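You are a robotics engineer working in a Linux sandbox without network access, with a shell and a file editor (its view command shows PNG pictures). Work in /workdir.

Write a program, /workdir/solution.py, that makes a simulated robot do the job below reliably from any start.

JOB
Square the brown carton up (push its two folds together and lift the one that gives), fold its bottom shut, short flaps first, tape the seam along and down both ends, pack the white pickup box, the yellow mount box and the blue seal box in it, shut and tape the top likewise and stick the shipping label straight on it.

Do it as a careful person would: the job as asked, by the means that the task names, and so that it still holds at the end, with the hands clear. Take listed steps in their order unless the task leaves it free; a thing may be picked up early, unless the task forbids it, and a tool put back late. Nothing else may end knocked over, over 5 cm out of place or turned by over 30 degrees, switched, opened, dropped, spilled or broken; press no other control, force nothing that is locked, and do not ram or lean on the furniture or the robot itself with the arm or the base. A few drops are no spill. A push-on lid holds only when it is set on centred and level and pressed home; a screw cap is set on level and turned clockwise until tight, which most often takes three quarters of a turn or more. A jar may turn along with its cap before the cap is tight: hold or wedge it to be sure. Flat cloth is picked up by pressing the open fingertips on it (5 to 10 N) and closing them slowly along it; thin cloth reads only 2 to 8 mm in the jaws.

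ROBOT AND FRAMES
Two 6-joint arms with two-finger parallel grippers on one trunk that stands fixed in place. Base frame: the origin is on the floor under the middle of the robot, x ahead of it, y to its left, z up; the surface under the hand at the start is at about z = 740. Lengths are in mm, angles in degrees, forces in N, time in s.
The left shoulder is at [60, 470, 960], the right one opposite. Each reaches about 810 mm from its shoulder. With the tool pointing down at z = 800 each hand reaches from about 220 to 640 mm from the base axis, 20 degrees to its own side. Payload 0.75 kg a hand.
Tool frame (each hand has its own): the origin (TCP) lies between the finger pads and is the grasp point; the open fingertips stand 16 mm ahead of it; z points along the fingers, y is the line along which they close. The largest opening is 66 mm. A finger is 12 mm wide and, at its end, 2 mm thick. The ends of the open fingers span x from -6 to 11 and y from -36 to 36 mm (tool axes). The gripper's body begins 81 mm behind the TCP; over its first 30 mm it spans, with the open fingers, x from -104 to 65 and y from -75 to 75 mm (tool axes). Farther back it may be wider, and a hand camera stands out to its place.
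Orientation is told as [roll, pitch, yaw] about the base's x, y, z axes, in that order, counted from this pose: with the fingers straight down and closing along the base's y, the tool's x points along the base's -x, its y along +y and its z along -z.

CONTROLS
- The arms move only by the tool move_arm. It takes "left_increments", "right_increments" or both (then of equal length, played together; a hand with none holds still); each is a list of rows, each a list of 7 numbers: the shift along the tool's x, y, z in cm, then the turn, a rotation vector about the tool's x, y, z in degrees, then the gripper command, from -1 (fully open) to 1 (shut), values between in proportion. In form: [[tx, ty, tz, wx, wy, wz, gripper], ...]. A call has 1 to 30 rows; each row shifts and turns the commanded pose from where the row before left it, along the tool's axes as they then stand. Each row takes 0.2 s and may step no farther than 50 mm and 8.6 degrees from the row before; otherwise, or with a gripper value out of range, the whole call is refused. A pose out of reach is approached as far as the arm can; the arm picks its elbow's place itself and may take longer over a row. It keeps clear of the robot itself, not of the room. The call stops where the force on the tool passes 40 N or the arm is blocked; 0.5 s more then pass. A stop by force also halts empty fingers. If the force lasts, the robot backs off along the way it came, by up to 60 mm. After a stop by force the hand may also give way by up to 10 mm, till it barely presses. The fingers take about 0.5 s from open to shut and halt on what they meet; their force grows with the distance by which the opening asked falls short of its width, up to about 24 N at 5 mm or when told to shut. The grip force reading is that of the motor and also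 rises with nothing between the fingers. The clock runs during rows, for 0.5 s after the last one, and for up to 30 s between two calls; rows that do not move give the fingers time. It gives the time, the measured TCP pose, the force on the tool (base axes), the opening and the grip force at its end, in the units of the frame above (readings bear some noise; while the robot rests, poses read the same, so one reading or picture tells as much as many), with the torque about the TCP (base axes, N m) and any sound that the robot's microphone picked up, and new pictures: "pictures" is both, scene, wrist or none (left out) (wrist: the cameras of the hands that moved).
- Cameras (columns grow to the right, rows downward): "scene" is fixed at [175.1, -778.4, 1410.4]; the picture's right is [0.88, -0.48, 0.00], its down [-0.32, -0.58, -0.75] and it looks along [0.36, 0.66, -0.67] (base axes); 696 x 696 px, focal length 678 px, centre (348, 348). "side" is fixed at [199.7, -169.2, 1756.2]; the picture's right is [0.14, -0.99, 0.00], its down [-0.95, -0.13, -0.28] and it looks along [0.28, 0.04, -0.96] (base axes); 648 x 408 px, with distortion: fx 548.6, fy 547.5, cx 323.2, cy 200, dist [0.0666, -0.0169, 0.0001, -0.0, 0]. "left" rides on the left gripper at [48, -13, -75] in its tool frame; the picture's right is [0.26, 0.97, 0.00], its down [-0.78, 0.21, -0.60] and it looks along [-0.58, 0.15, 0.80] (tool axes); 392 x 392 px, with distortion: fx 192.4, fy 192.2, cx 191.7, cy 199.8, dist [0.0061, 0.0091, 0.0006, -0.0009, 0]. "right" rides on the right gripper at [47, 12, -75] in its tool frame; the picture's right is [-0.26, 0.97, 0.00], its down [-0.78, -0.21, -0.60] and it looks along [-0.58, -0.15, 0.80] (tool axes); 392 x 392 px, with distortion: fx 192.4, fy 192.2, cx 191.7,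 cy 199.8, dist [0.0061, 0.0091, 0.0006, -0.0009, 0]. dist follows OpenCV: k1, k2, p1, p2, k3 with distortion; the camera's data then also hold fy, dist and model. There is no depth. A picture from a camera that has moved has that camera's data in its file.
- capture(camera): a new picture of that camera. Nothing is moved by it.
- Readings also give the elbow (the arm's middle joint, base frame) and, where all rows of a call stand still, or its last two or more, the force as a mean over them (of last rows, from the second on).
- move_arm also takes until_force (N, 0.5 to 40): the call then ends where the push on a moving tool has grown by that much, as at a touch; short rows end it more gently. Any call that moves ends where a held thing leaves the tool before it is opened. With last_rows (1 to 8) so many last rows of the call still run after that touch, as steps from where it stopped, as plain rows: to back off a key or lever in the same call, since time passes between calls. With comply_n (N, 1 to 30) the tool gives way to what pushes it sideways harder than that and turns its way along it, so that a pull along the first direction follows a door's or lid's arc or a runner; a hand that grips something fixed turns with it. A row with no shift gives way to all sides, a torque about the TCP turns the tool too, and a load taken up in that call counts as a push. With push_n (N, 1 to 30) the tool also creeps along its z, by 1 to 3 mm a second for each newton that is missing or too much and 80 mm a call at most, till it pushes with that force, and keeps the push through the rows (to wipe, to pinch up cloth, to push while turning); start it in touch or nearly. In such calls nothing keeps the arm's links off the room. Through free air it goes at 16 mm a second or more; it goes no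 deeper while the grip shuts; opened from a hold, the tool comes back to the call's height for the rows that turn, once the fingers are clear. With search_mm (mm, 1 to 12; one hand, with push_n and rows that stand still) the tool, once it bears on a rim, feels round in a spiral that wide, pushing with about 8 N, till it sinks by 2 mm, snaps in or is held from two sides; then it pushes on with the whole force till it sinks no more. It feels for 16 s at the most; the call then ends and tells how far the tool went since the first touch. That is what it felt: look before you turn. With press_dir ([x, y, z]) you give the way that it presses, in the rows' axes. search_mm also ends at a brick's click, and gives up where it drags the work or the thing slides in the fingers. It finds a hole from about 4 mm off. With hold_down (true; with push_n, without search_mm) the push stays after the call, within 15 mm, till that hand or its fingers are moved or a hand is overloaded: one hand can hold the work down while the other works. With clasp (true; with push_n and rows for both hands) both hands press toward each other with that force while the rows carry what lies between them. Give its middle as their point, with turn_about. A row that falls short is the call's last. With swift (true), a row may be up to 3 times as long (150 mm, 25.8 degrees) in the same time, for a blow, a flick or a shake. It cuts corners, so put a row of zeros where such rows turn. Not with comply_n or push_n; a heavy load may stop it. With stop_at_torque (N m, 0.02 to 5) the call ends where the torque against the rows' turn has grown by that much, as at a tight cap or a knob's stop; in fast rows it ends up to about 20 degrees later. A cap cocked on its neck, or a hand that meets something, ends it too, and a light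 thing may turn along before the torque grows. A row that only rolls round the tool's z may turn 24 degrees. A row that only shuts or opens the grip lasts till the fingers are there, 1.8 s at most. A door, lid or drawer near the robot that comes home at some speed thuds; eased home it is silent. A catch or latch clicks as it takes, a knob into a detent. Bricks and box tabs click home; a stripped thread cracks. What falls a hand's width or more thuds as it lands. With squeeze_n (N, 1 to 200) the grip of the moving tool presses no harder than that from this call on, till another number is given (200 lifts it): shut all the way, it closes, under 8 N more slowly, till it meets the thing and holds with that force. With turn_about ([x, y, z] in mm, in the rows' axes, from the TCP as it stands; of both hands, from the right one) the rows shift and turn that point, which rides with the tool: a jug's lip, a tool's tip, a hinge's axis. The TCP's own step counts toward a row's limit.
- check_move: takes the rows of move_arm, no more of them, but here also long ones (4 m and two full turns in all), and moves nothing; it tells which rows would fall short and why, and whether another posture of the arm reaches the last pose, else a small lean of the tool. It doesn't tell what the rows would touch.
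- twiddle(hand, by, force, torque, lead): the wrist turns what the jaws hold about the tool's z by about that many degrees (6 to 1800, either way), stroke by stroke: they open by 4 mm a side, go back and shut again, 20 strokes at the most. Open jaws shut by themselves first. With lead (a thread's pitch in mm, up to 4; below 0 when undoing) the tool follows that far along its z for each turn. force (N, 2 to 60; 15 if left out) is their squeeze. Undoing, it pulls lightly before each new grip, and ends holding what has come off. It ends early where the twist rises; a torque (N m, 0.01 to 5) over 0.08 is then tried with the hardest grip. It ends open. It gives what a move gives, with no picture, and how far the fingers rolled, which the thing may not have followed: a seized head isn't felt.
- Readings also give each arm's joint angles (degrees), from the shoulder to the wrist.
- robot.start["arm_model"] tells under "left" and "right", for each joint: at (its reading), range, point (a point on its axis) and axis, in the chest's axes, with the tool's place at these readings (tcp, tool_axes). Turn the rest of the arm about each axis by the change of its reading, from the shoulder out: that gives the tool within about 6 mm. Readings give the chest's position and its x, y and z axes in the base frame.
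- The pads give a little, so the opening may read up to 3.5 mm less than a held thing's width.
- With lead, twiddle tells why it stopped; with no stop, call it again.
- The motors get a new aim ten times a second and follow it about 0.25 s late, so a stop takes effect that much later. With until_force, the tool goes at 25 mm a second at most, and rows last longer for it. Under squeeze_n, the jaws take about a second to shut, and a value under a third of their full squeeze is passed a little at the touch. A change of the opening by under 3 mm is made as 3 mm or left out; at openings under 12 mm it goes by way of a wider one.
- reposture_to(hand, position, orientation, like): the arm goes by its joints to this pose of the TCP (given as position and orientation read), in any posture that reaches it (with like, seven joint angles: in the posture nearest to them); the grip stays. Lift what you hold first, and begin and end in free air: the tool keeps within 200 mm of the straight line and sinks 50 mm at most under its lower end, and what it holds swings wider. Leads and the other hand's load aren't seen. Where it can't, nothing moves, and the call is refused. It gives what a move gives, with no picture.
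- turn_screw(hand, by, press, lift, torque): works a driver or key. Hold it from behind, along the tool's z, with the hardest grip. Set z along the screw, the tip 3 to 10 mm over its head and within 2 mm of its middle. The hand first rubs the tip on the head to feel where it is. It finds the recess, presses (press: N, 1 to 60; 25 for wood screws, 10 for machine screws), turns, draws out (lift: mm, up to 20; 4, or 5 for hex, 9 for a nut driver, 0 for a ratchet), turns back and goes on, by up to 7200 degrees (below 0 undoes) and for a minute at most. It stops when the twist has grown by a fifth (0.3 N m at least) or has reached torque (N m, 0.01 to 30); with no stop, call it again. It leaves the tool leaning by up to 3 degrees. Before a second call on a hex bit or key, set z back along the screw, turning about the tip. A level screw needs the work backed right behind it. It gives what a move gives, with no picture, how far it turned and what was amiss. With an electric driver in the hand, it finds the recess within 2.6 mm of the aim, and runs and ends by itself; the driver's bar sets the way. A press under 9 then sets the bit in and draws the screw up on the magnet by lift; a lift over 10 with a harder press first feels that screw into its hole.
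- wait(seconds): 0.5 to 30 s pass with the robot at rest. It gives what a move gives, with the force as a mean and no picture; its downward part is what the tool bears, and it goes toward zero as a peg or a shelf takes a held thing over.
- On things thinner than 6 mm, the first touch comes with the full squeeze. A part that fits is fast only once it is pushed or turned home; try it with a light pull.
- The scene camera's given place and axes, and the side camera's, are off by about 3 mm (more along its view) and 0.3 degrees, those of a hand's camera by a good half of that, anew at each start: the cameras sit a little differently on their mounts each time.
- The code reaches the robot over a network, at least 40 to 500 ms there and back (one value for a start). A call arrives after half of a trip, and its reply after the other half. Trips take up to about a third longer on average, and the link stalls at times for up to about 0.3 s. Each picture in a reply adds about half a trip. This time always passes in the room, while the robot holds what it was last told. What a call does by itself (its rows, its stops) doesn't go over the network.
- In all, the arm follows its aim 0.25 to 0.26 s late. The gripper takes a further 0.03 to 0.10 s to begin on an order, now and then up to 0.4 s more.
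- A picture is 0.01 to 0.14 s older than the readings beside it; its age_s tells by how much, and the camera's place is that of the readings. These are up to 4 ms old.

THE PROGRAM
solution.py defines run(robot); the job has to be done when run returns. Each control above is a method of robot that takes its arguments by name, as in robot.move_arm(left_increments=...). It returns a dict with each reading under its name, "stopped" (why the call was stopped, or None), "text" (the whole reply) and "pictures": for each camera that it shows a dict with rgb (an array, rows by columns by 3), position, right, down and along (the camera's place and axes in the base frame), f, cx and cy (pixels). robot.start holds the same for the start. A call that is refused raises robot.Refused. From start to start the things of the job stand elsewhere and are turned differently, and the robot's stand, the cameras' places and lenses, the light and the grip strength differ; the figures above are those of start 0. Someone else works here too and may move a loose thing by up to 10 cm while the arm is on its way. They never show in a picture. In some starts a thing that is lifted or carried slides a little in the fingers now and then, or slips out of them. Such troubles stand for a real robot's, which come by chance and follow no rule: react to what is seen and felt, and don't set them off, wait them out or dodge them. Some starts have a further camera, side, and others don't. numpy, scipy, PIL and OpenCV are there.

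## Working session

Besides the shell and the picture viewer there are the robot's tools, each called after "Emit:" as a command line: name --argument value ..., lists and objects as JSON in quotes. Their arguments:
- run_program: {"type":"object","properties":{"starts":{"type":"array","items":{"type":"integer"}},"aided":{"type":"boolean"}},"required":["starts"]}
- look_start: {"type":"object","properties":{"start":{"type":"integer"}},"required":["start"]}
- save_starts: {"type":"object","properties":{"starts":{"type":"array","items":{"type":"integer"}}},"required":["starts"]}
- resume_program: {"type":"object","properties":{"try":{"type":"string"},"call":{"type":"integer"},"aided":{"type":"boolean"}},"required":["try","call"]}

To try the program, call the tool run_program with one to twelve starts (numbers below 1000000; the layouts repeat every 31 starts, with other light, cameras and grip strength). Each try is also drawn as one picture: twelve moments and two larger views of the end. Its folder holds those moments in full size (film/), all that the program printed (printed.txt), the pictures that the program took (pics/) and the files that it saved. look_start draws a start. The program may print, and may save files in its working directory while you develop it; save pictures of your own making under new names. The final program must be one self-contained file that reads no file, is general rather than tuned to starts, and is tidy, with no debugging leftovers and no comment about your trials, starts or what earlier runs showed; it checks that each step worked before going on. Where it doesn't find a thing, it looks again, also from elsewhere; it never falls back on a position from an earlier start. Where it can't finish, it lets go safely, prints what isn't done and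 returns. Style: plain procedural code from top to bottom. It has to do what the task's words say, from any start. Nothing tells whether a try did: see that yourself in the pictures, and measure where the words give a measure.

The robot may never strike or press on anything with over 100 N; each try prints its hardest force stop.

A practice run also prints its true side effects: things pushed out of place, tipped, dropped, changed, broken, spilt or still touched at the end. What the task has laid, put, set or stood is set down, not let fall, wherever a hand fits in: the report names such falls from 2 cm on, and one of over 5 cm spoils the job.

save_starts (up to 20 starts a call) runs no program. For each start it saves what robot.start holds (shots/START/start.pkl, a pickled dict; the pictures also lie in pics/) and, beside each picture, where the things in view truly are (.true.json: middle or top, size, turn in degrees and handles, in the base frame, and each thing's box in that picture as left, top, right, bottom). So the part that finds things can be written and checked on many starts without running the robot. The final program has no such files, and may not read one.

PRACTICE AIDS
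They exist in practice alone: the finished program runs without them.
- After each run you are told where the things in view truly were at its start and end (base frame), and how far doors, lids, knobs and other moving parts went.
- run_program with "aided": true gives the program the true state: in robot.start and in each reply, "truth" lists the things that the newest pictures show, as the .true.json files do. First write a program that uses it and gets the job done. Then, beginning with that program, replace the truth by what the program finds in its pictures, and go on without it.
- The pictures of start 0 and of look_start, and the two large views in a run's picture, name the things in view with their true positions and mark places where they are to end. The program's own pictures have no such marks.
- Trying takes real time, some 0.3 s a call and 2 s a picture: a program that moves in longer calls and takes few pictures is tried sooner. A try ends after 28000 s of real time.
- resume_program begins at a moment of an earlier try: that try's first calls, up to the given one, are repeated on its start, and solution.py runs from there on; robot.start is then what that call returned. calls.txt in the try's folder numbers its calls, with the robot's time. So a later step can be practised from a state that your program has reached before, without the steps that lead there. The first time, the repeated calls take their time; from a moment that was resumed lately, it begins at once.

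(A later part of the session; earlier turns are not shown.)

```bash
cd /workdir; cat dev/p/7_tape.py; cat dev/full.py; cat dev/pv.py; cat dev/ed.py; cat dev/l; ls runs | tail -30; df -h /workdir | tail -1
```

```text
# ---------------------------------------------------------------- taping

END = LONG / 2 + CARD  # from the carton's middle to the outside of an end wall


def gun_at(seam, point, lean):
    """The gun with its roller at this point of the seam's frame, and its handle leading by `lean`."""
    orientation = np.column_stack([-Z, -X, Y]) @ rz(lean)
    return seam @ pose(point - orientation @ ROLLER, orientation)


def run_tape():
    """Rolls the gun up the near end, along the seam and down the far end, and cuts the tape off there.

    A push across the gun twists its handle between the pads, which shows as a wider opening of the fingers.
    So the gun stays nearly upright along the seam, and leans only for the far end.
    """
    seam, arm, lag, sounds, openings = seam_frame(), arms[LEFT], np.zeros(3), [], []
    on_wall, on_top, holding = (0, 1, 1), (1, 1, 0), tool_now(RIGHT)

    def aim(point, lean, force=(0, 0, 0)):
        tool = gun_at(seam, point + lag, lean) @ inverse(arm.hold)
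        return pushing(LEFT, tool, seam[:3, :3] @ force, apply(arm.hold, ROLLER))

    def room_at(point, lean):
        joints = joints_for(LEFT, gun_at(seam, np.array(point), lean) @ inverse(arm.hold), joints_aimed(LEFT))
        return -99 if joints is None else min(4 * margin(joints), clearance(LEFT, [joints], obstacles([CARTON])))

    def roll(point, lean=0, force=(0, 0, 0), free=(1, 1, 1), until=None, step=10):
        """Steers the roller to the point; what it falls short in the free directions is added to the next aims."""
        for _ in range(5):
            sounds.append(move({LEFT: aim(point, lean, force)}, step=step, turn=4))
            openings.append(arm.opening)
            twist = 4.4 * (arm.opening - min(openings)) * np.sign(force[0]) * (free == on_wall)
            reached = apply(inverse(seam) @ tool_now(LEFT) @ arm.hold @ turned(rz(twist), GUN_GRIP), ROLLER)
            miss = (point - reached) * free
            lag[:] = np.clip(lag + 0.7 * np.clip(miss, -15, 15), -25, 25)
            note("roller", point, reached, lag, sounds[-1])
            if until is None or until(*reached):
                break
        else:
            if norm(miss) > 10:
                raise Trouble("the roller does not follow the carton")
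        return reached

    def approach():
        """The gun droops between the pads; pushing its roller against the front wall sets it to a known slant."""
        arm.hold, lag[:] = gun_hold(39), 0
        if not near({RIGHT: holding}, 15):
            raise Trouble("the right hand has left the flaps")
        travel(LEFT, aim((10, 195, 20), 0))
        roll((10, 190, -45), until=lambda x, y, z: abs(z + 45) < 5)
        roll((10, 109, -45), until=lambda x, y, z: y < 111, step=6)
        roll((0, 125, -40))
        roll((-60, 115, 40))
        roll((-160, 0, 40), 6, step=15)
        roll((-155, 0, -35), 6, step=15)
        roll((-145, 0, -52), 6, until=lambda x, y, z: abs(y) < 3 and abs(z + 52) < 7, step=15)

    carry(GUN, LEFT, approach)
    wall, unheard = roll((-END - ROLLER_RADIUS, 0, -52), 6, 4.5 * X, on_wall)[0], {-30, -8}
    for push in (5.5, 7, 8.5):
        for z, more in ((-30, 0), (-8, 0.8)):
            roll((wall, 0, z), 6, (push + more) * X, on_wall, lambda x, y, reached: reached > z - 7)
            unheard -= {z} if "rip" in sounds[-1] else set()
        if not unheard or push > 8:
            break
        roll((wall, 0, -52), 6, 4 * X, on_wall)
    roll((wall, 0, 16), 3, 1.5 * X, on_wall, lambda x, y, z: z > 12 or x > wall + 12, step=6)
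    for ahead in wall + np.array([25, 35, 45]):
        lag[0] = 0
        roll((ahead, 0, 31), until=lambda x, y, z: x > ahead - 3 and z > 26, step=6)
        lag[2] = 0
        for _ in range(2):
            past, _, top = roll((ahead + 2, 0, 15.5), 0, X - 12 * Z, on_top)
        if past > wall + 19 and top > 8:
            break
        lag[0] = 0
        roll((wall - 8, 0, 31), step=6)
    else:
        raise Trouble("the roller does not get over the near edge")

    withdraw([RIGHT], 50 * Z)
    withdraw([RIGHT], seam[:3, :3] @ (-90, -110, 30))
    for x, lean in ((-30, 6), (30, 12), (84, 16)):
        if roll((x, 0, top), lean, 2 * X - 12 * Z, (0.5, 0.5, 0))[2] < top - 15:
            raise Trouble("the roller has left the top")
    move({RIGHT: fork_at(seam, (-65, -10, 50), 20, 40)})
    go({RIGHT: fork_at(seam, (-65, -10, 20), 20, 40)})
    move({RIGHT: pushing(RIGHT, fork_at(seam, (-65, -10, CARD), 20, 40), -18 * Z)}, step=8)

    wall = END + ROLLER_RADIUS
    level = max(range(70, 88, 2), key=lambda lean: lean + 9 * min(room_at((wall, 0, -52), lean) - 12, 0))
    roll((92, 0, top), 30, -5 * Z, (0.5, 1, 0))
    roll((96, 0, top), 62, -4 * Z, (0.5, 1, 0))
    roll((wall - 14, 0, top), level - 8, X - 5 * Z, on_top, lambda x, y, z: x > wall - 20)
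    for out in (3, 8, 12, 16):
        if roll((wall + out, 0, max(-12, 12 - 3 * out)), level, -Z, on_top, step=6)[2] < -3:
            break
    lag[0], since = 0, len(sounds)
    wall = roll((wall, 0, -12), level, -5 * X, on_wall, step=6)[0]
    for push in (6, 8):
        roll((wall, 0, -30), level, -push * X, on_wall)
        roll((wall, 0, -52), level, -(push + 1) * X, on_wall, lambda x, y, z: z < -48)
        if "rip" in "".join(sounds[since + 1:]) or push > 7:
            break
        roll((wall, 0, -8), level, -push * X, on_wall, lambda x, y, z: z > -14)
    roll((wall + 12, 0, -50), 65, -X, on_wall)
    roll((wall + 40, 0, -45), 40, free=on_wall)
    roll((wall + 60, 0, top + 30), 35, step=20)
    withdraw([RIGHT], 70 * Z)
    arm.hold = gun_hold()


def tape_is_whole():
    """Looks at the seam from both ends and from above; on both sides of it, tape differs in colour from the card."""
    turn_to(ACROSS)
    seam = seam_frame()
    path = [((x, 0, CARD), Z) for x in range(-100, 101, 10)]
    path += [((end * END, 0, -z), end * X) for end in (-1, 1) for z in (12, 20, 28, 36)]
    points, normals = (np.array(part, float) for part in zip(*path))
    contrast = np.full((2, len(points)), np.nan)
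    for side in SIDES:
        end = -SIGN[side]
        for x, tilt in ((END, 50), (END / 3, 15)):
            view = look_at(side, apply(seam, end * x * X), tilt, bearing(-end * seam[:3, 0]), 170, 0)
            camera = camera_of(view)
            spots = points + np.multiply.outer([(-9, 9), (-44, 44)], Y)[:, :, None]
            pixels, sight = project(view, camera, apply(seam, spots))[0], apply(inverse(seam), camera[:3, 3]) - points
            seen = (sight * normals).sum(1) > 0.25 * np.linalg.norm(sight, axis=1)
            tape, card = np.stack([sample(colour, pixels) for colour in (view.red, view.green, view.blue)], -1)
            seen = seen & ~sample(view.hidden, pixels, 0, 1).any(0)
            contrast = np.fmax(contrast, np.where(seen, np.linalg.norm(tape - card, axis=2), np.nan))
        rest(side)
    note("tape", " ".join(f"{100 * value:.0f}" for value in np.fmin(*contrast)))
    return (contrast < 0.1).any(0).sum() < 2


def shut_and_tape():
    for _ in range(3):
        if not is_shut(OPEN_END):
            if things[CARTON].flaps.get(BACK, 0) < 26:
                fold_short_flaps()
                start_back_flap()
            shut_long_flaps()
        elif tape_is_whole():
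            return
        else:
            hold_shut_carton()
        run_tape()
        bend(dict.fromkeys(SHORT_FLAPS, 90.0))
        stand = arms[LEFT].origin
        carry(GUN, LEFT, lambda: put(LEFT, stand))
        measure_carton(in_doubt=True)
    if not is_shut(OPEN_END):
        raise Trouble("no tape holds the flaps")
    if not tape_is_whole():
        world.flaws.append(f"the tape on the {'top' if world.packed else 'bottom'} seems to have a gap")
import sys; sys.path.insert(0,'/workdir/dev')
from h import *
@guard
def run(robot):
    D['scene']={P.CARTON,'held','packed','peeled','laid','tape'}
    P.wake(robot); steps(0); scene('end')
# pv.py RUN from to : montage of the program's own pictures
import sys,glob,cv2,numpy as np,os
d=glob.glob(f'/workdir/runs/{sys.argv[1]}*')[0]; a,b=map(int,sys.argv[2:4]); s=int(os.environ.get('S',390)); n=int(os.environ.get('N',4))
F=sorted((int(os.path.basename(f).split('_')[0]),f) for f in glob.glob(d+'/pics/*.png'))
F=[x for x in F if a<=x[0]<=b]; w=np.zeros((s*((len(F)+n-1)//n),s*n,3),np.uint8)
for i,(c,f) in enumerate(F):
    im=cv2.resize(cv2.imread(f),(s,s),interpolation=cv2.INTER_CUBIC); cv2.putText(im,os.path.basename(f)[:-4],(5,22),0,.7,(0,0,255),2); w[s*(i//n):s*(i//n+1),s*(i%n):s*(i%n+1)]=im
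cv2.imwrite('/tmp/a.png',w); print([c for c,_ in F])
import re,glob
def sub(f,a,b):
    f=glob.glob('/workdir/dev/p/'+f+'*')[0]; s=open(f).read(); assert s.count(a)==1,(f,s.count(a),a[:80]); open(f,'w').write(s.replace(a,b))
def put(code):
    """replace top-level functions by name wherever they are"""
    for part in re.split(r'\n\n\n(?=def )',code.strip('\n')):
        name=re.match(r'def (\w+)',part).group(1); hit=0
        for f in sorted(glob.glob('/workdir/dev/p/*.py')):
            s=open(f).read(); m=re.search(r'^def %s\(.*?\n(?=\n*(?:[^\s)]|\Z))'%name,s,re.S|re.M)
            if m: open(f,'w').write(s[:m.start()]+part.rstrip('\n')+'\n'+s[m.end():]); hit+=1; last=f; prev=name
        if not hit:
            s=open(last).read(); m=re.search(r'^def %s\(.*?\n(?=\n*(?:[^\s)]|\Z))'%prev,s,re.S|re.M); open(last,'w').write(s[:m.end()]+'\n\n'+part.rstrip('\n')+'\n'+s[m.end():]); prev=name
def drop(name):
    for f in sorted(glob.glob('/workdir/dev/p/*.py')):
        s=open(f).read(); m=re.search(r'^def %s\(.*?\n(?=[^\s)]|\Z)'%name,s,re.S|re.M)
        if m: open(f,'w').write(s[:m.start()]+s[m.end():])
#!/bin/bash
# l RUN[_startN] [grep pattern] [tail]
for d in /workdir/runs/$1*; do echo "== $(basename $d)"; grep -E "${2:-.}" $d/log.txt | cut -c1-${W:-170} | tail -${3:-60}; done
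088_start5
088_start7
089_start5
090_start13
090_start14
090_start16
090_start17
090_start18
090_start19
090_start22
090_start23
090_start27
090_start29
090_start6
090_start7
091_start17
091_start18
091_start9
092_start31
092_start34
092_start36
092_start38
092_start43
092_start48
092_start49
092_start52
092_start53
092_start54
092_start60
092_start61
/dev/vda        252G  6.2G   75G   8% /
```

```bash
cd /workdir; for s in 48 53 60 36; do echo == $s; cat runs/092_start$s/printed.txt | cut -c1-200 | head -20; wc -l runs/092_start$s/calls.txt; ls runs/092_start$s; done; head -5 runs/092_start53/calls.txt | cut -c1-250; ls runs/092_start53/film
```

```text
== 48
Could not put the tape gun back: the carton is not as expected.
Could not put the tape gun back: the carton is not as expected.
Could not put the tape gun back: the carton is not as expected.
Could not put the tape gun back: the carton is not as expected.
Not done: put the tape gun back, take the hands away.
1141 runs/092_start48/calls.txt
calls.txt
film
film.png
pics
printed.txt
solution.py
== 53
Taking it up again: the tape gun slipped out of the left hand.
Could not shut and tape its bottom: the tape gun could not be gripped.
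Could not shut and tape its bottom: the tape gun could not be gripped.
Could not shut and tape its bottom: the tape gun could not be gripped.
Could not shut and tape its bottom: the tape gun could not be gripped.
Not done: shut and tape its bottom, turn it over, pack the boxes, shut and tape its top, stick the label on, put the tape gun back, take the hands away.
784 runs/092_start53/calls.txt
calls.txt
film
film.png
pics
printed.txt
solution.py
== 60
Taking it up again: the white box slipped out of the right hand.
Could not pack the boxes: the blue box slipped out of the left hand.
The carton is packed, taped and labelled.
938 runs/092_start60/calls.txt
calls.txt
film
film.png
pics
printed.txt
solution.py
== 36
Could not find the things: the blue box is not in sight.
Could not find the things: the blue box is not in sight.
Could not find the things: the blue box is not in sight.
The carton is packed, taped and labelled.
1564 runs/092_start36/calls.txt
calls.txt
film
film.png
pics
printed.txt
solution.py
1 2.4 s move_arm
2 3.2 s reposture_to
3 6.9 s move_arm
4 7.8 s reposture_to
5 8.0 s capture
00_0s.png
01_38s.png
02_101s.png
03_154s.png
04_232s.png
05_359s.png
06_504s.png
07_778s.png
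08_915s.png
09_1071s.png
10_1322s.png
11_1484s.png
```

```bash
cd /workdir; ls runs/092_start53/pics | awk -F_ '{print $1}' | sort -n | uniq | tr '\n' ' '; python3 dev/pv.py 092_start53 380 520
```

```text
000 006 009 013 016 020 026 029 033 036 040 045 049 054 059 063 067 071 080 084 088 093 097 100 104 110 116 119 124 130 151 155 171 178 194 200 221 227 251 256 292 297 322 328 350 355 371 377 400 405 440 444 456 459 463 470 475 482 486 494 498 505 509 515 519 535 540 562 566 573 578 585 589 596 600 606 610 618 622 637 642 664 668 675 680 687 691 698 703 710 714 722 727 741 746 768 772 779 784 792 796 803 807 813 818 826 832 [400, 405, 440, 444, 456, 459, 463, 470, 475, 482, 486, 494, 498, 505, 509, 515, 519]
```

View /workdir/runs/092_start53/film.png

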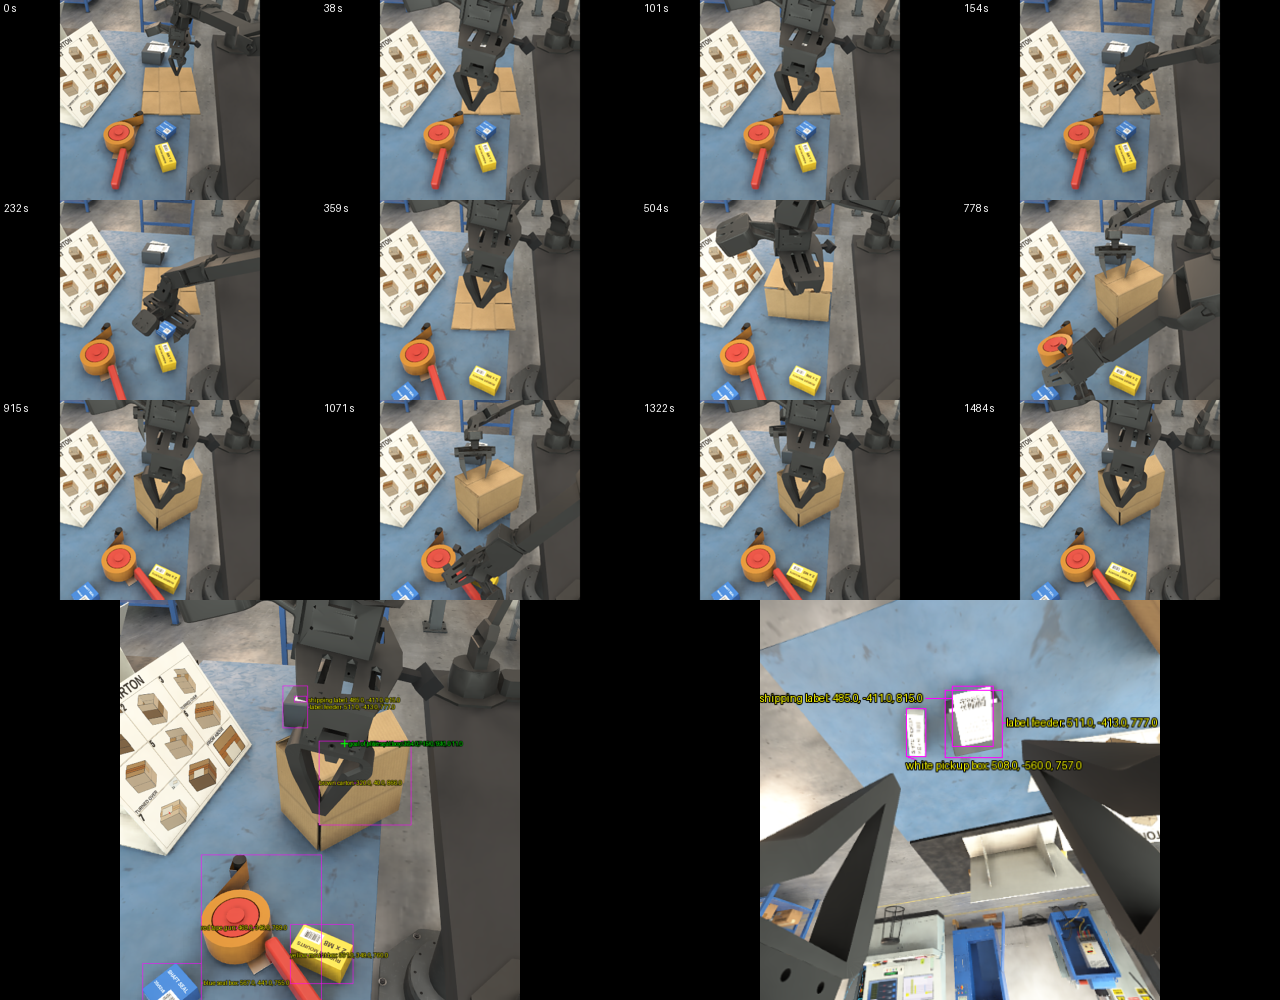

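```bash
cd /workdir; S=320 N=4 python3 dev/pv.py 092_start53 440 482; sed -n 410,450p runs/092_start53/calls.txt | tr '\n' ';'
```

```text
[440, 444, 456, 459, 463, 470, 475, 482]
410 791.3 s reposture_to;411 791.5 s capture;412 797.5 s move_arm;413 798.4 s reposture_to;414 799.5 s move_arm;415 799.6 s capture;416 801.8 s move_arm;417 802.7 s move_arm;418 804.2 s move_arm;419 805.7 s move_arm;420 810.8 s move_arm;421 811.7 s reposture_to;422 811.8 s capture;423 817.9 s move_arm;424 818.8 s reposture_to;425 820.2 s move_arm;426 820.3 s capture;427 822.3 s move_arm;428 823.2 s move_arm;429 824.7 s move_arm;430 826.1 s move_arm;431 831.1 s move_arm;432 832.0 s reposture_to;433 832.1 s capture;434 838.1 s move_arm;435 839.0 s reposture_to;436 840.0 s move_arm;437 840.2 s capture;438 842.1 s move_arm;439 843.0 s move_arm;440 844.0 s move_arm;441 845.5 s move_arm;442 847.1 s move_arm;443 852.0 s move_arm;444 852.9 s reposture_to;445 853.0 s capture;446 858.9 s move_arm;447 859.7 s reposture_to;448 860.8 s move_arm;449 861.0 s capture;450 862.9 s move_arm;
```

View /tmp/a.png

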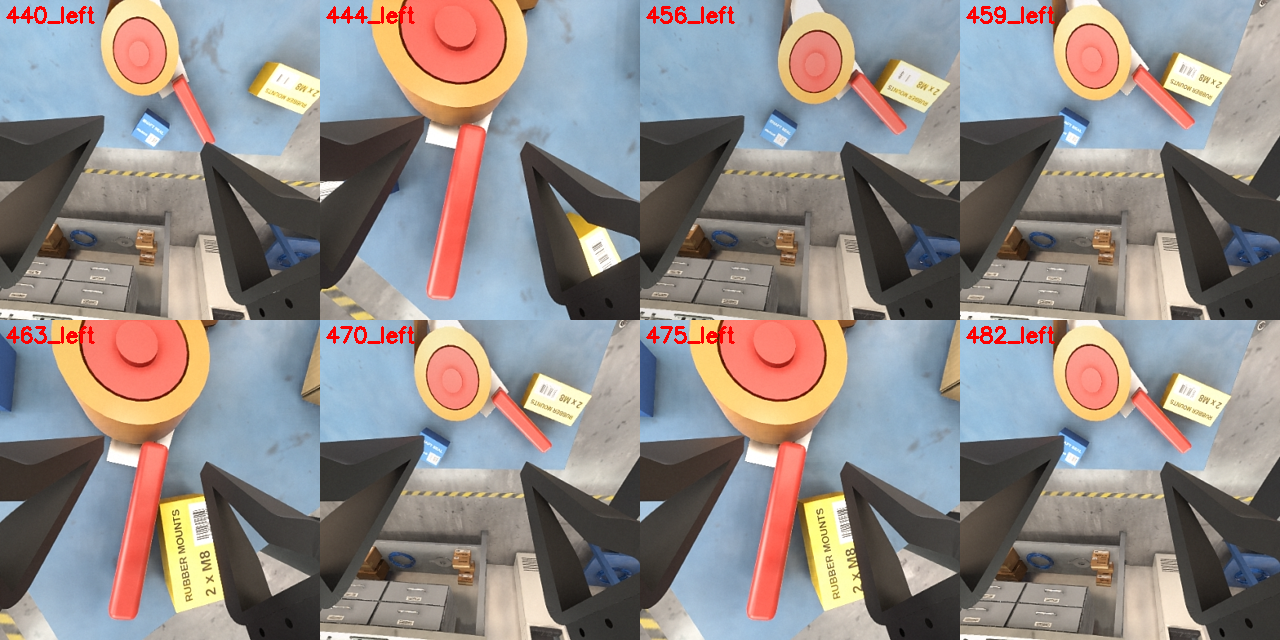

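```bash
cd /workdir; ls runs/092_start60/pics | awk -F_ '{print $1}' | sort -n | uniq | tr '\n' ' '; echo; grep -n "capture" runs/092_start60/calls.txt | awk -F: '$1>480 && $1<700{print $2}' | tr '\n' ';'
```

```text
000 006 010 013 017 021 027 031 034 038 042 047 052 057 062 067 071 075 084 088 091 095 099 102 106 113 119 122 129 134 145 150 172 177 196 203 219 225 244 250 285 291 317 322 346 351 366 372 396 401 437 443 500 505 527 532 538 541 546 549 571 577 601 606 622 627 634 640 662 668 688 692 705 710 716 721 736 741 767 772 791 796 830 836 895 902 919 924 930 933 938 941 947 956 1003 
483 1115.0 s capture;486 1120.7 s capture;491 1131.0 s capture;494 1136.8 s capture;515 1193.8 s capture;521 1211.9 s capture;544 1267.4 s capture;549 1279.7 s capture;564 1320.4 s capture;569 1334.9 s capture;576 1351.8 s capture;582 1365.1 s capture;603 1411.0 s capture;609 1421.9 s capture;628 1463.6 s capture;632 1472.2 s capture;645 1503.5 s capture;650 1516.1 s capture;655 1528.7 s capture;660 1541.2 s capture;675 1579.2 s capture;680 1593.5 s capture;
```

View /workdir/runs/092_start60/film.png

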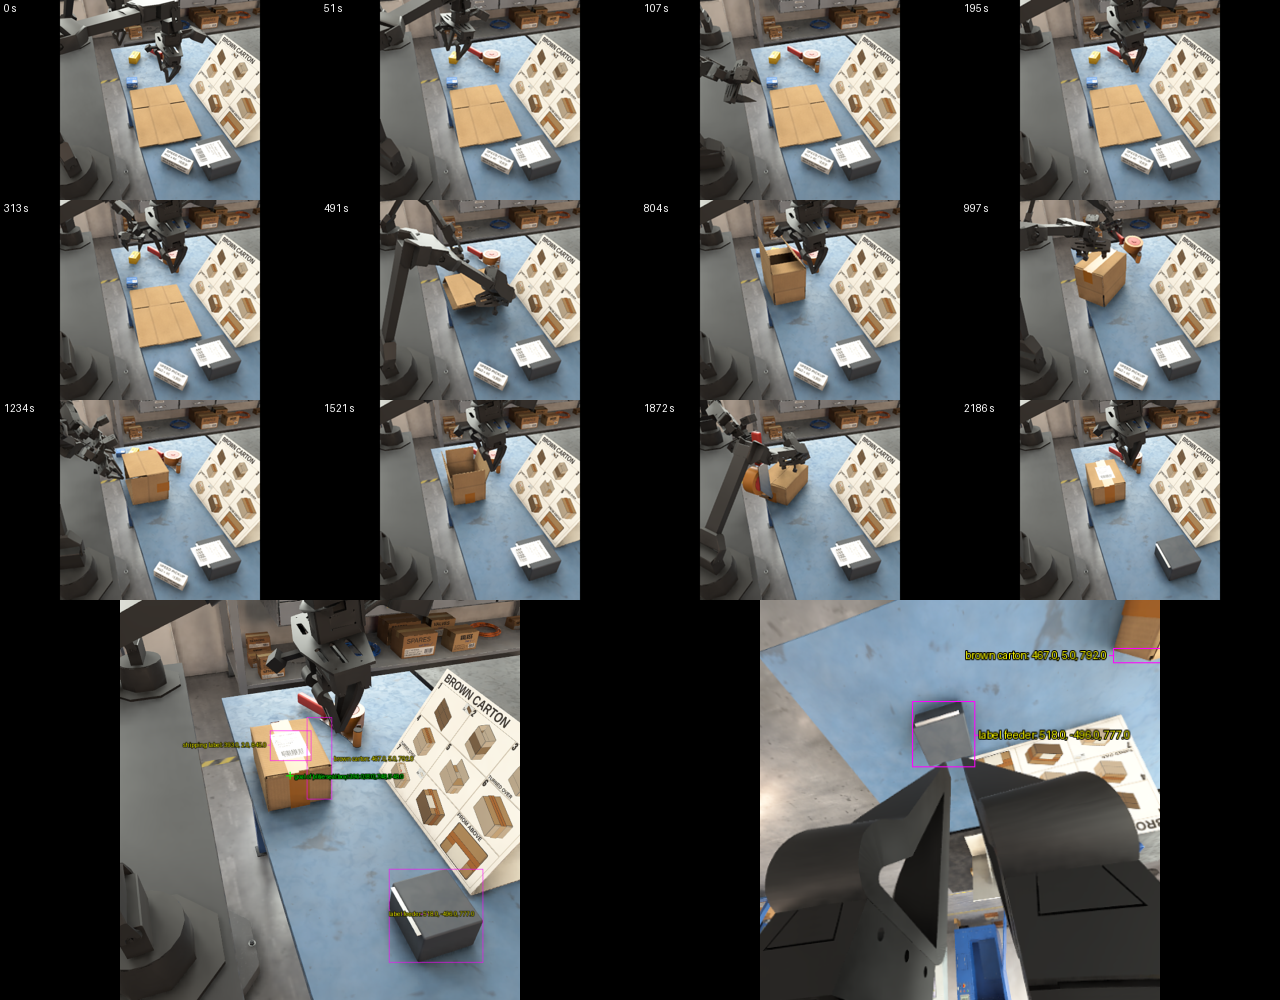

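```bash
cd /workdir; python3 -c "
import cv2,numpy as np
a=cv2.imread('runs/092_start60/film.png')[700:830,170:480]
b=cv2.imread('runs/092_start53/film.png')[700:830,230:540]
cv2.imwrite('/tmp/a.png',cv2.resize(np.vstack([a,b]),None,fx=4,fy=4,interpolation=cv2.INTER_CUBIC))"; sed -n 655,682p runs/092_start60/calls.txt | tr '\n' ';'; echo; dev/l 090_start29 "pack|SAY|Taking|STOP" 20; grep -h "slipped" runs/0[89]*/log.txt | cut -c1-230
```

```text
655 1528.7 s capture;656 1533.6 s move_arm;657 1534.8 s reposture_to;658 1539.5 s move_arm;659 1540.7 s reposture_to;660 1541.2 s capture;661 1546.1 s move_arm;662 1547.4 s reposture_to;663 1549.2 s move_arm;664 1554.1 s move_arm;665 1555.3 s reposture_to;666 1560.6 s move_arm;667 1561.8 s reposture_to;668 1563.2 s move_arm;669 1564.6 s move_arm;670 1565.8 s move_arm;671 1571.7 s move_arm;672 1573.7 s move_arm;673 1577.4 s move_arm;674 1578.6 s reposture_to;675 1579.2 s capture;676 1586.5 s move_arm;677 1587.7 s reposture_to;678 1591.8 s move_arm;679 1593.0 s reposture_to;680 1593.5 s capture;681 1600.9 s move_arm;682 1602.1 s move_arm;
== 090_start29
414 742 STOP stopped in row 7 (left hand): the held thing left the tool; the commanded pose is now the measured o
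414 742 SAY Taking it up again: the tape gun slipped out of the left hand. [('pick', 1236), ('move', 385), ('check_grips', 295)]
773 1407 >> pack white box
794 1438 packed [1 2 -6]
795 1438 scene packed true [392 5 -93] z792 sk88 bB90 fB90 lB90 rB90 bT-13 fT-16
798 1443 >> pack yellow box
823 1482 packed [-2 0 -4]
824 1482 scene packed true [392 4 -93] z792 sk88 bB90 fB90 lB90 bT-13 fT-16
827 1487 >> pack blue box
848 1521 packed [1 0 -7]
849 1521 scene packed true [392 4 -93] z792 sk88 bB90 fB90 lB90 bT-13 fT-16
1057 1939 STOP stopped in row 7 (right hand): the held thing left the tool; the commanded pose is now the measured 
1266 2450 SAY Taking it up again: the tape gun slipped out of the left hand. [('<lambda>', 2140), ('put', 1215), ('go', 450), ('settle', 441), ('move', 381), ('check_grips', 291)]
1459 2891 SAY Taking it up again: the tape gun slipped out of the left hand. [('approach', 1794), ('travel', 560), ('move', 381), ('check_grips', 291)]
892 1654 SAY Could not pack the boxes: the yellow box slipped out of the left hand. [('pack_boxes', 1979), ('pack', 1952), ('pick', 1177), ('move', 381), ('check_grips', 291)]
855 1744 SAY Taking it up again: the tape gun slipped out of the left hand. [('pick', 1177), ('move', 381), ('check_grips', 291)]
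773 1678 SAY Could not pack the boxes: the white box slipped out of the right hand. [('pack_boxes', 2072), ('pack', 2053), ('travel', 564), ('move', 385), ('check_grips', 295)]
414 742 SAY Taking it up again: the tape gun slipped out of the left hand. [('pick', 1236), ('move', 385), ('check_grips', 295)]
369 746 SAY Taking it up again: the tape gun slipped out of the left hand. [('pick', 1236), ('move', 385), ('check_grips', 295)]
156 298 SAY Taking it up again: the yellow box slipped out of the left hand. [('pick', 1241), ('move', 385), ('check_grips', 295)]
```

View /tmp/a.png

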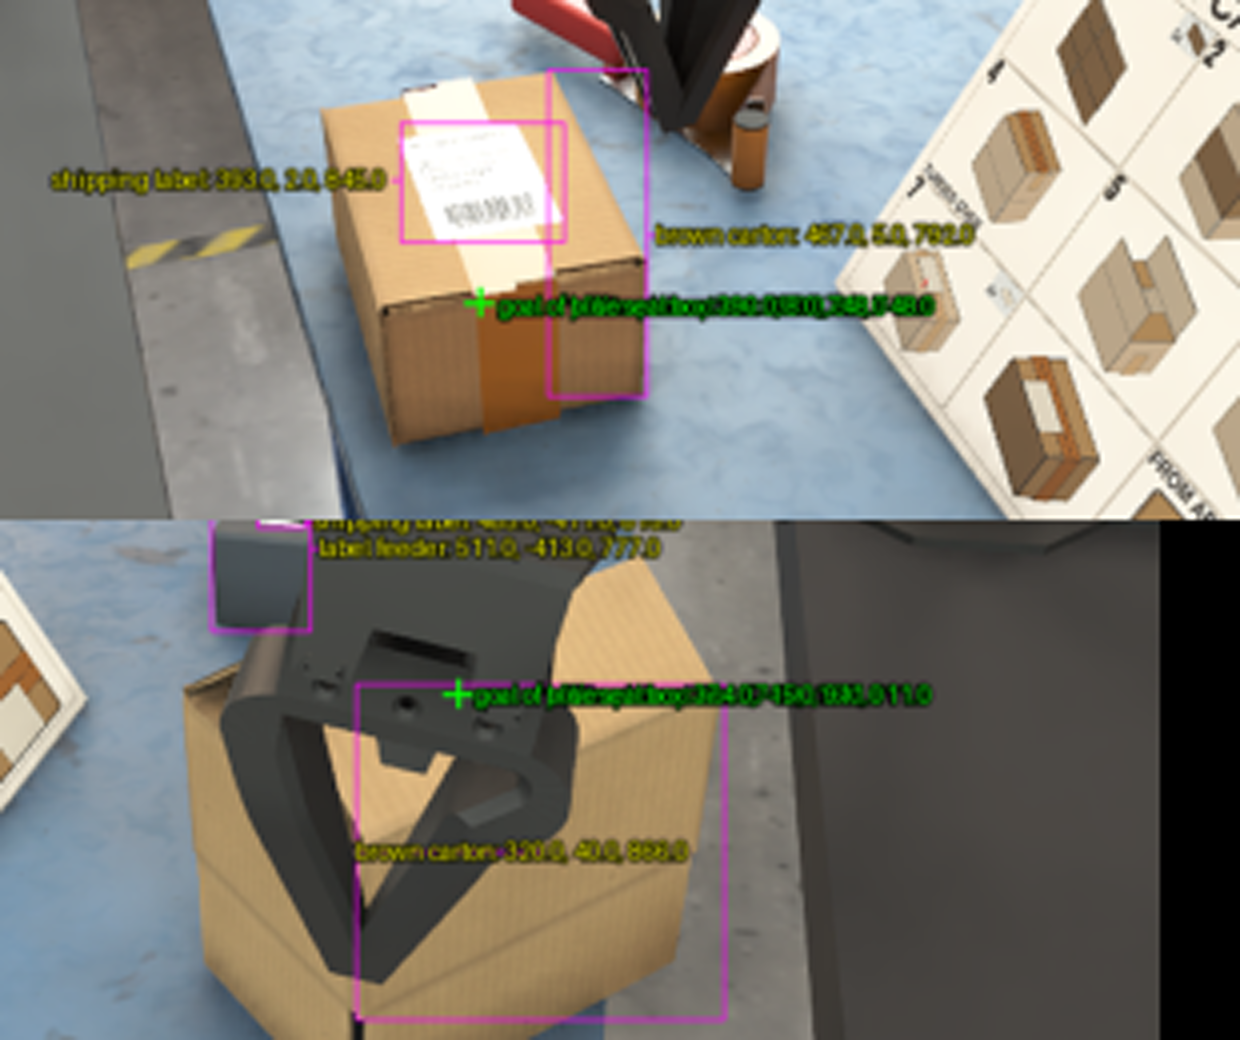

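```bash
cd /workdir; S=256 N=5 python3 dev/pv.py 092_start60 620 725; sed -n 628,656p runs/092_start60/calls.txt | tr '\n' ';'
```

```text
[622, 627, 634, 640, 662, 668, 688, 692, 705, 710, 716, 721]
628 1463.6 s capture;629 1468.9 s move_arm;630 1470.1 s reposture_to;631 1471.7 s move_arm;632 1472.2 s capture;633 1473.8 s move_arm;634 1475.9 s move_arm;635 1478.3 s move_arm;636 1480.6 s move_arm;637 1487.3 s move_arm;638 1489.0 s move_arm;639 1490.8 s move_arm;640 1492.0 s move_arm;641 1495.9 s move_arm;642 1497.1 s reposture_to;643 1501.8 s move_arm;644 1503.0 s reposture_to;645 1503.5 s capture;646 1508.4 s move_arm;647 1509.7 s reposture_to;648 1514.4 s move_arm;649 1515.6 s reposture_to;650 1516.1 s capture;651 1521.1 s move_arm;652 1522.3 s reposture_to;653 1527.0 s move_arm;654 1528.2 s reposture_to;655 1528.7 s capture;656 1533.6 s move_arm;
```

View /tmp/a.png

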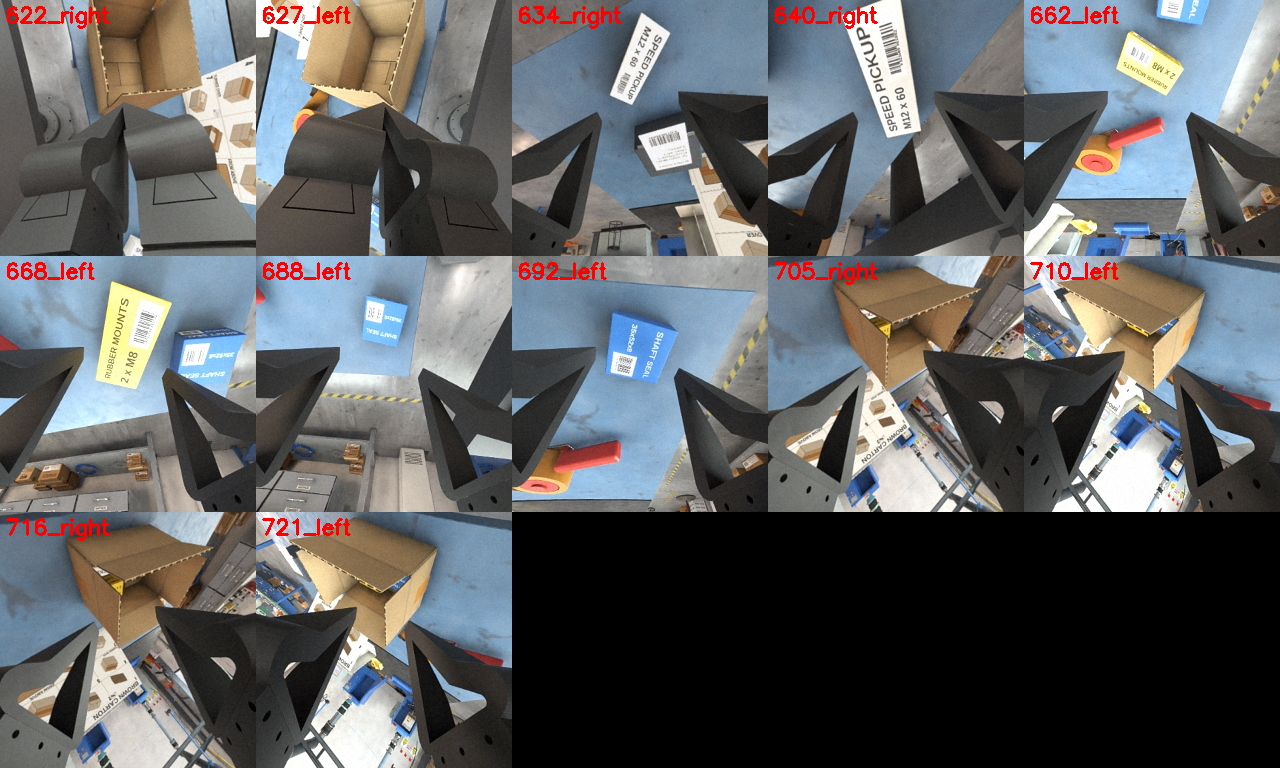

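```bash
cd /workdir; cat dev/dryrun.py; cat dev/dall; cat dev/mock.py | head -80; cat dev/p/6_flaps.py | sed -n 1,110p
```

```text
# whole job on the kinematic mock with perfect perception
import os; os.environ['OMP_NUM_THREADS']=os.environ['OPENBLAS_NUM_THREADS']='1'
import sys,traceback,time,numpy as np,cv2,pickle
from mock import *
np.set_printoptions(suppress=True,precision=0,linewidth=200)
EDGE={0:328,8:328,30:285}
def fake(n):
    T=lay.truth(n)
    def find():
        P.things[P.CARTON]=P.SimpleNamespace(upright=False,skew=P.FLAT,flaps={},others=[]); f=lay.flat_truth(T); P.set_carton(f)
        for k in lay.NAMES:
            F=lay.frame(T,k)
            if F is None and k==P.GUN: F=P.on_table(600,280,-85)
            if F is not None: P.things[k]=P.SimpleNamespace(frame=F,solids=P.SHAPES[k])
        e=EDGE.get(n,min(f[0]-165,250)); P.world.table=T.get('edge',np.array([[e,-650],[880,-650],[880,500],[e,500]],np.float32))
    P.STEPS[0]=('find',find)
P.snapshot=lambda s:None
P.locate=lambda name,*a,**k:None if name==P.FEEDER and P.arms['right'].jaws==0 else P.things[name].frame
P.fit_carton=lambda views,state:(2,state)
def grip(sides,w,sq=200): P.jaws(sides,0,sq); return True
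P.grip=grip
def whole():
    P.turn_to(P.ACROSS); seam=P.seam_frame()
    for side in P.SIDES:
        end=-P.SIGN[side]
        for x,tilt in ((P.END,50),(P.END/2,10)): P.look_at(side,P.apply(seam,end*x*P.X),tilt,P.bearing(-end*seam[:3,0]),170,0)
        P.rest(side)
    return True
P.tape_is_whole=whole
def lab():
    top=P.carton_top(); P.look_at('left',top[:3,3],5,P.bearing(top[:3,3]-P.SHOULDER['left']),150); return (0,0,0)
P.label_on_top=lab
_j=P.jaws
def jaws(sides,o,sq=200):
    _j(sides,o,sq)
    if o==0 and sq<200:
        for s in sides: P.arms[s].opening=3
P.jaws=jaws
_m=P.move
P.move=lambda *a,**k:_m(*a,**k)+'rip'
P.pushing=lambda side,tool,force,at=None:tool
import warnings; warnings.simplefilter('ignore')
_r=P.orders_for
LOW={}; NEAR={}
def rows_for(side,poses):
    q=P.arms[side].sent; fn=next(f.name for f in traceback.extract_stack()[::-1] if f.name not in('rows_for','move','go','<lambda>','<dictcomp>','settle','jaws','withdraw'))
    for T in poses:
        q=P.joints_for(side,T,q)
        if q is None: break
        m=min(P.margin(q),abs(q[4])+3)
        g=P.gap(P.arm_points(side,q)[0],[P.FIXTURES['stand']])
        if g<NEAR.get((fn,side),14): NEAR[fn,side]=g
        if m<LOW.get((fn,side),(99,))[0]: LOW[fn,side]=(m,q)
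        if m<0: print('   joints',side,q); break
    return _r(side,poses)
P.orders_for=rows_for; P.HAND_WEIGHT=P.HAND_WEIGHT*0; P.FRICTION=P.FRICTION*0; P.GUN_WEIGHT=0
_t=P.travel
def travel(side,goal,*a,**k):
    try: return _t(side,goal,*a,**k)
    except P.Trouble as e:
        if 'no room' in str(e) or 'no free way' in str(e):
            end=goal if goal.ndim==1 else P.joints_for(side,goal); al=list(P.FIXTURES)+list(P.things)
            raise P.Trouble(str(e)[:22]+str({n[:6]:round(c) for n in al+['other'] for c in [P.clearance(side,[end],P.obstacles([m for m in al if m!=n]))] if c<15}))
        raise
P.travel=travel
def dry(n,watch=None,verbose=False):
    fake(n); r=Mock(n); r.watch=watch; P.wake(r); t=time.time(); out=[]
    P.note=lambda *a:out.append(a) if a[0] in("plan","label way") else None
    try:
        for what,step in P.STEPS: r.what=what; step()
        print(n,'ok sim %.0f cpu %.0f'%(r.t,time.time()-t),*out[0][1:],*out[-1][1:])
    except P.Trouble as e:
        tb=traceback.extract_tb(sys.exc_info()[2]); print(n,'FAIL',what,[(x.name,x.lineno) for x in tb[1:] if 'prog' in x.filename][-4:],e,*(out[0][1:] if out else ()))
    if verbose:
        for k,(m,q) in LOW.items():
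            if m<10: print('   ',*k,'%.0f'%m,q)
    if NEAR: print(n,'STAND',*['%s/%s %.0f'%(k[0],k[1][0],v) for k,v in NEAR.items()])
    LOW.clear(); NEAR.clear()
    return r
if __name__=='__main__':
    for n in sys.argv[1:]: dry(int(n),verbose=len(sys.argv)<3)
#!/bin/bash
cd /workdir/dev; (python3 dryrun.py 0 1 4 5 7 8 9 10 11 12 15 > /tmp/a.txt & python3 dryrun.py 16 20 21 22 23 24 25 26 28 30 > /tmp/b.txt; wait; cat /tmp/a.txt /tmp/b.txt) > /tmp/c.txt; echo ok: $(grep " ok " /tmp/c.txt | cut -d' ' -f1); grep FAIL /tmp/c.txt | cut -c1-200 | head -6
import sys,os,glob,json,importlib.util,pickle,numpy as np
sys.path.insert(0,'/workdir/dev')
from scipy.spatial.transform import Rotation as Rot
import prog as P, lay
class Mock:
    class Refused(Exception): pass
    def __init__(s,n):
        s.start=pickle.load(open(f'/workdir/shots/{n}/start.pkl','rb')); s.start['truth']=list(lay.truth(n).values()); s.t=0
        s.q={k:np.delete(s.start[k+'_joint angles'],2) for k in P.SIDES}; s.o={k:66. for k in P.SIDES}
        s.T={k:P.pose(s.start[k+'_position'],Rot.from_euler('xyz',s.start[k+'_orientation'],degrees=True).as_matrix()@P.DOWN) for k in P.SIDES}
        s.lens={k:P.inverse(s.T[k])@P.camera_in(s.start['pictures'][k]) for k in P.SIDES}; s.watch=None
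    def rep(s):
        r={'stopped':None,'clock':s.t}
        for k in P.SIDES:
            q=s.q[k]; r.update({k+'_position':list(s.T[k][:3,3]),k+'_orientation':list(Rot.from_matrix(s.T[k][:3,:3]@P.DOWN).as_euler('xyz',degrees=True)),k+'_joint angles':[q[0],q[1],0,*q[2:]],k+'_force':[0,0,0],k+'_opening':s.o[k]})
        return r
    def move_arm(s,**kw):
        n=max(len(kw.get(k+'_increments') or []) for k in P.SIDES)
        for i in range(n):
            for k in P.SIDES:
                for row in (kw.get(k+'_increments') or [])[i:i+1]:
                    assert np.linalg.norm(row[:3])<=5.001 and np.linalg.norm(row[3:6])<=8.6 and abs(row[6])<=1,row
                    s.T[k]=s.T[k]@P.pose(np.array(row[:3])*10,P.rotation(row[3:6])); s.q[k]=P.joints_for(k,s.T[k],s.q[k]); s.o[k]=33*(1-row[6])
            if s.watch: s.watch(s)
        s.t+=0.8+0.2*n; return s.rep()
    def capture(s,camera):
        p=dict(s.start['pictures'][camera]); C=s.T[camera]@s.lens[camera]; p.update(position=C[:3,3],right=C[:3,0],down=C[:3,1],along=C[:3,2]); return {'pictures':{camera:p}}
    def wait(s,seconds): s.t+=seconds; return s.rep()
    def reposture_to(s,**k): s.t+=0.8; return s.rep()
if __name__=='__main__':
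    os.makedirs('/tmp/dry',exist_ok=True); os.chdir('/tmp/dry'); open('log.txt','w')
    sp=importlib.util.spec_from_file_location('sol','/workdir/solution.py'); m=importlib.util.module_from_spec(sp); sp.loader.exec_module(m)
    for n in sys.argv[1:]: m.run(Mock(int(n)))
    print(open('log.txt').read()[-1500:])


# ---------------------------------------------------------------- turning the carton and shutting its flaps

SLANTED = -135.0  # the carton's yaw for taping
FRONT, BACK = ("front", OPEN_END), ("back", OPEN_END)
SHORT_FLAPS = ("left", OPEN_END), ("right", OPEN_END)


def seam_frame(frame=None):
    """The frame on the open end of the standing carton, level with the hinges; x runs along the seam to the left."""
    return (things[CARTON].frame if frame is None else frame) @ pose(OPEN_END * HINGE["front"] * Y, rx(90) @ rz(180))


def bend(flaps):
    things[CARTON].flaps.update(flaps)
    set_carton()


def swing(goal):
    """Slides the standing carton to an x, y and yaw, with the fingers astride two opposite upright edges."""
    carton = things[CARTON]
    start = place_of(carton.frame)
    start[2] = goal[2] + wrap(start[2] - goal[2])
    corner = np.array([LONG + SHORT * cos(carton.skew), SHORT * sin(carton.skew), 0]) / 2 + (CARD, CARD, 0)
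    squeeze, at = 1 + 2 * (is_shut(OPEN_END) + is_shut(FAR_END)) + len(world.packed), TIP - 6 * X

    def finger(side, share, lean, out, push=0):
        frame, inward = on_table(*start + (goal - start) * share) @ pose(62 * Z, rz(180)), SIGN[side] * unit((1, 1, 0))
        tool = frame @ aimed((21 - out) * inward - SIGN[side] * corner, cos(lean) * inward - sin(lean) * Z,
                             np.cross(Z, inward), at)
        return pushing(side, eased(side, tool, 8), SIGN[side] * push * frame[:3, :3] @ unit(corner), at)

    def astride(share, out=0, push=0):
        return {side: finger(side, share, leans[side], out, push) for side in SIDES}

    def room(side, lean):
        return min(20, room_for([{side: finger(side, share, lean, 45)} for share in (0, 1)], [CARTON]))

    leans = {side: max(choice, key=lambda lean: room(side, lean))
             for side, choice in ((LEFT, (34, 42, 26)), (RIGHT, (56, 48)))}
    foresee({"place": goal})
    jaws(SIDES, 42)
    bring({side: over(side, tool, 50) for side, tool in astride(0, 45).items()}, *map(astride, np.linspace(0, 1, 7)))
    go(astride(0, 35), astride(0, 14), step=15)
    move(astride(0), astride(0, push=squeeze), step=6)
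    count = int(norm((goal - start) * (1, 1, 3)) / 15) + 1
    move(*(astride(share, push=squeeze) for share in shares(count)), step=15, pause=2)
    move(astride(1), astride(1, 35), step=8)
    withdraw(SIDES, 60 * Z)
    set_carton(goal)
    measure_carton()


def turn_to(yaw, spot=None):
    goal = np.array([*(world.spot if spot is None else spot), yaw])
    for attempt in range(4):
        if (np.abs(wrap(goal - place_of(things[CARTON].frame))) < np.array([25, 18, 6]) + 2 * attempt).all():
            return
        swing(goal)
    raise Trouble("the carton does not follow the hands")


def on_short_flap(angle, y, reach=50, off=0):
    """A point on the outside of the left short flap, in the seam's frame."""
    return apply(pose((LONG / 2, y, -CARD), ry(-angle)), (4.5 + off, 0, reach))


def on_long_flap(way, x, angle, reach, off=0):
    """A point on the outside of the front (way 1) or back flap, in the seam's frame, and the flap's inward normal."""
    flap = pose((x, way * SHORT / 2, 0), rx(way * angle))
    return apply(flap, (0, way * (4.5 + off), reach)), -way * flap[:3, 1]


def straddle(point, tilt, roll=0, press=0):
    """The front fingertips are at the point, mirrored for the right hand; rolling raises the other fingers."""
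    stage, seam = {}, seam_frame()
    for side in SIDES:
        way = SIGN[side]
        orientation = axes((way * sin(tilt), 0, -cos(tilt)), -way * Y) @ rz(-way * roll)
        finger = np.array([0, -way * (arms[side].jaws / 2 + 1), TIP[2]])
        tool = seam @ pose(point * (-way, 1, 1) - orientation @ finger, orientation)
        stage[side] = pushing(side, tool, -press * Z, finger)
    return stage


def fold_short_flaps():
    """Folds both short flaps in, beyond level; they spring half way back."""
    def centred(angle, off=0):
        return straddle(on_short_flap(angle, OPEN / 2 + 1, 58 if angle < 25 else 55, off),
                        np.clip(84 - angle, 45, 64 if is_shut(FAR_END) else 84))

    for _ in range(3):
        start = min(things[CARTON].flaps.get(flap, 0) for flap in SHORT_FLAPS)
        if start > 35:
            return
        turn_to(ACROSS)
        foresee_flaps(*(dict(zip(SHORT_FLAPS, angles)) for angles in product((start, 52.0), repeat=2)))
        jaws(SIDES, OPEN)
        bring(centred(start, 40))
        go(centred(start, 12), step=20)
        move(*map(centred, np.linspace(start, 110, 23)), step=8)
        move(*map(centred, (90, 60, 40)), raised(centred(40), 50))
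        bend(dict.fromkeys(SHORT_FLAPS, 52.0))
        measure_carton()
    raise Trouble("the short flaps do not stay bent")


def start_back_flap():
    """Bends the back flap over the short ones, far enough for it to keep them down.
```

```bash
cd /workdir; for d in runs/088_start* runs/090_start*; do echo "$(basename $d): $(grep -E 'scene (peeled|laid|end)|label way|[0-9] label \[' $d/log.txt | sed -E 's/ sk[0-9]+.*//; s/ z79[0-9]//; s/scene //; s/true //' | cut -d' ' -f3- | tr '\n' '|')"; done | cut -c1-200
```

```text
088_start15: label way 30 0 3|peeled [392 11 -93]|laid [393 11 -93]|label [0 0 -1] 0.66|end |
088_start18: end [382 8 -93]|
088_start2: label way 30 0 3|peeled [388 9 -92]|laid [388 6 -92]|label [-2 2 0] 0.84|end [388 -111 -92]|
088_start20: label way 50 0 1.40|peeled [391 13 -90]|laid [391 11 -90]|label [4 -2 -0] 0.88|end |
088_start22: end [391 9 -95]|
088_start23: end |
088_start25: label way 30 0 3|peeled [393 12 -91]|laid [394 9 -92]|label [-2 -0 -0] 0.63|end |
088_start26: label way 30 0 3|peeled [392 15 -92]|laid [392 13 -92]|label [-0 0 0] 0.89|end |
088_start28: label way 30 0 3|peeled [387 14 -92]|laid [386 12 -92]|label [2 0 0] 0.85|end [388 -108 -92]|
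088_start30: end [388 10 -92]|
088_start5: label way 30 0 3|peeled [390 9 -92]|laid [389 8 -92]|label [-4 -0 1] 0.67|end |
088_start7: end [529 -91 167]|
090_start13: label way 30 0 3|peeled |laid [393 16 -92]|label [-2 -0 -1] 0.88|end |
090_start14: label way 30 0 3|peeled [382 9 -92]|laid [382 8 -92]|label [-2 -0 0] 0.84|end [383 -111 -92]|
090_start16: label way 30 0 3|peeled [388 9 -93]|laid [388 8 -94]|label [-2 2 1] 0.79|end |
090_start17: end [397 8 -93]|
090_start18: end [383 8 -92]|
090_start19: label way 30 0 3|peeled [395 8 -92]|laid [395 7 -92]|label [0 0 1] 0.86|end |
090_start22: label way 30 0 3|peeled [390 13 -93]|laid [390 12 -93]|label [-4 2 -0] 0.86|end |
090_start23: label way 30 0 3|peeled [388 10 -91]|laid [388 11 -91]|label [-4 2 -178] 0.82|end |
090_start27: label way 30 0 3|peeled [395 11 -93]|laid [394 9 -93]|label [-0 2 0] 0.86|end |
090_start29: label way 30 0 3|peeled [390 9 -92]|laid [390 6 -92]|label [-2 -2 1] 0.88|end |
090_start6: label way 30 0 3|peeled [418 28 -92]|laid [417 25 -92]|label [-2 -2 -1] 0.60|end |
090_start7: label way 30 0 3|peeled [388 9 -93]|laid [396 25 -97]|label [-0 6 -176] 0.89|end |
```

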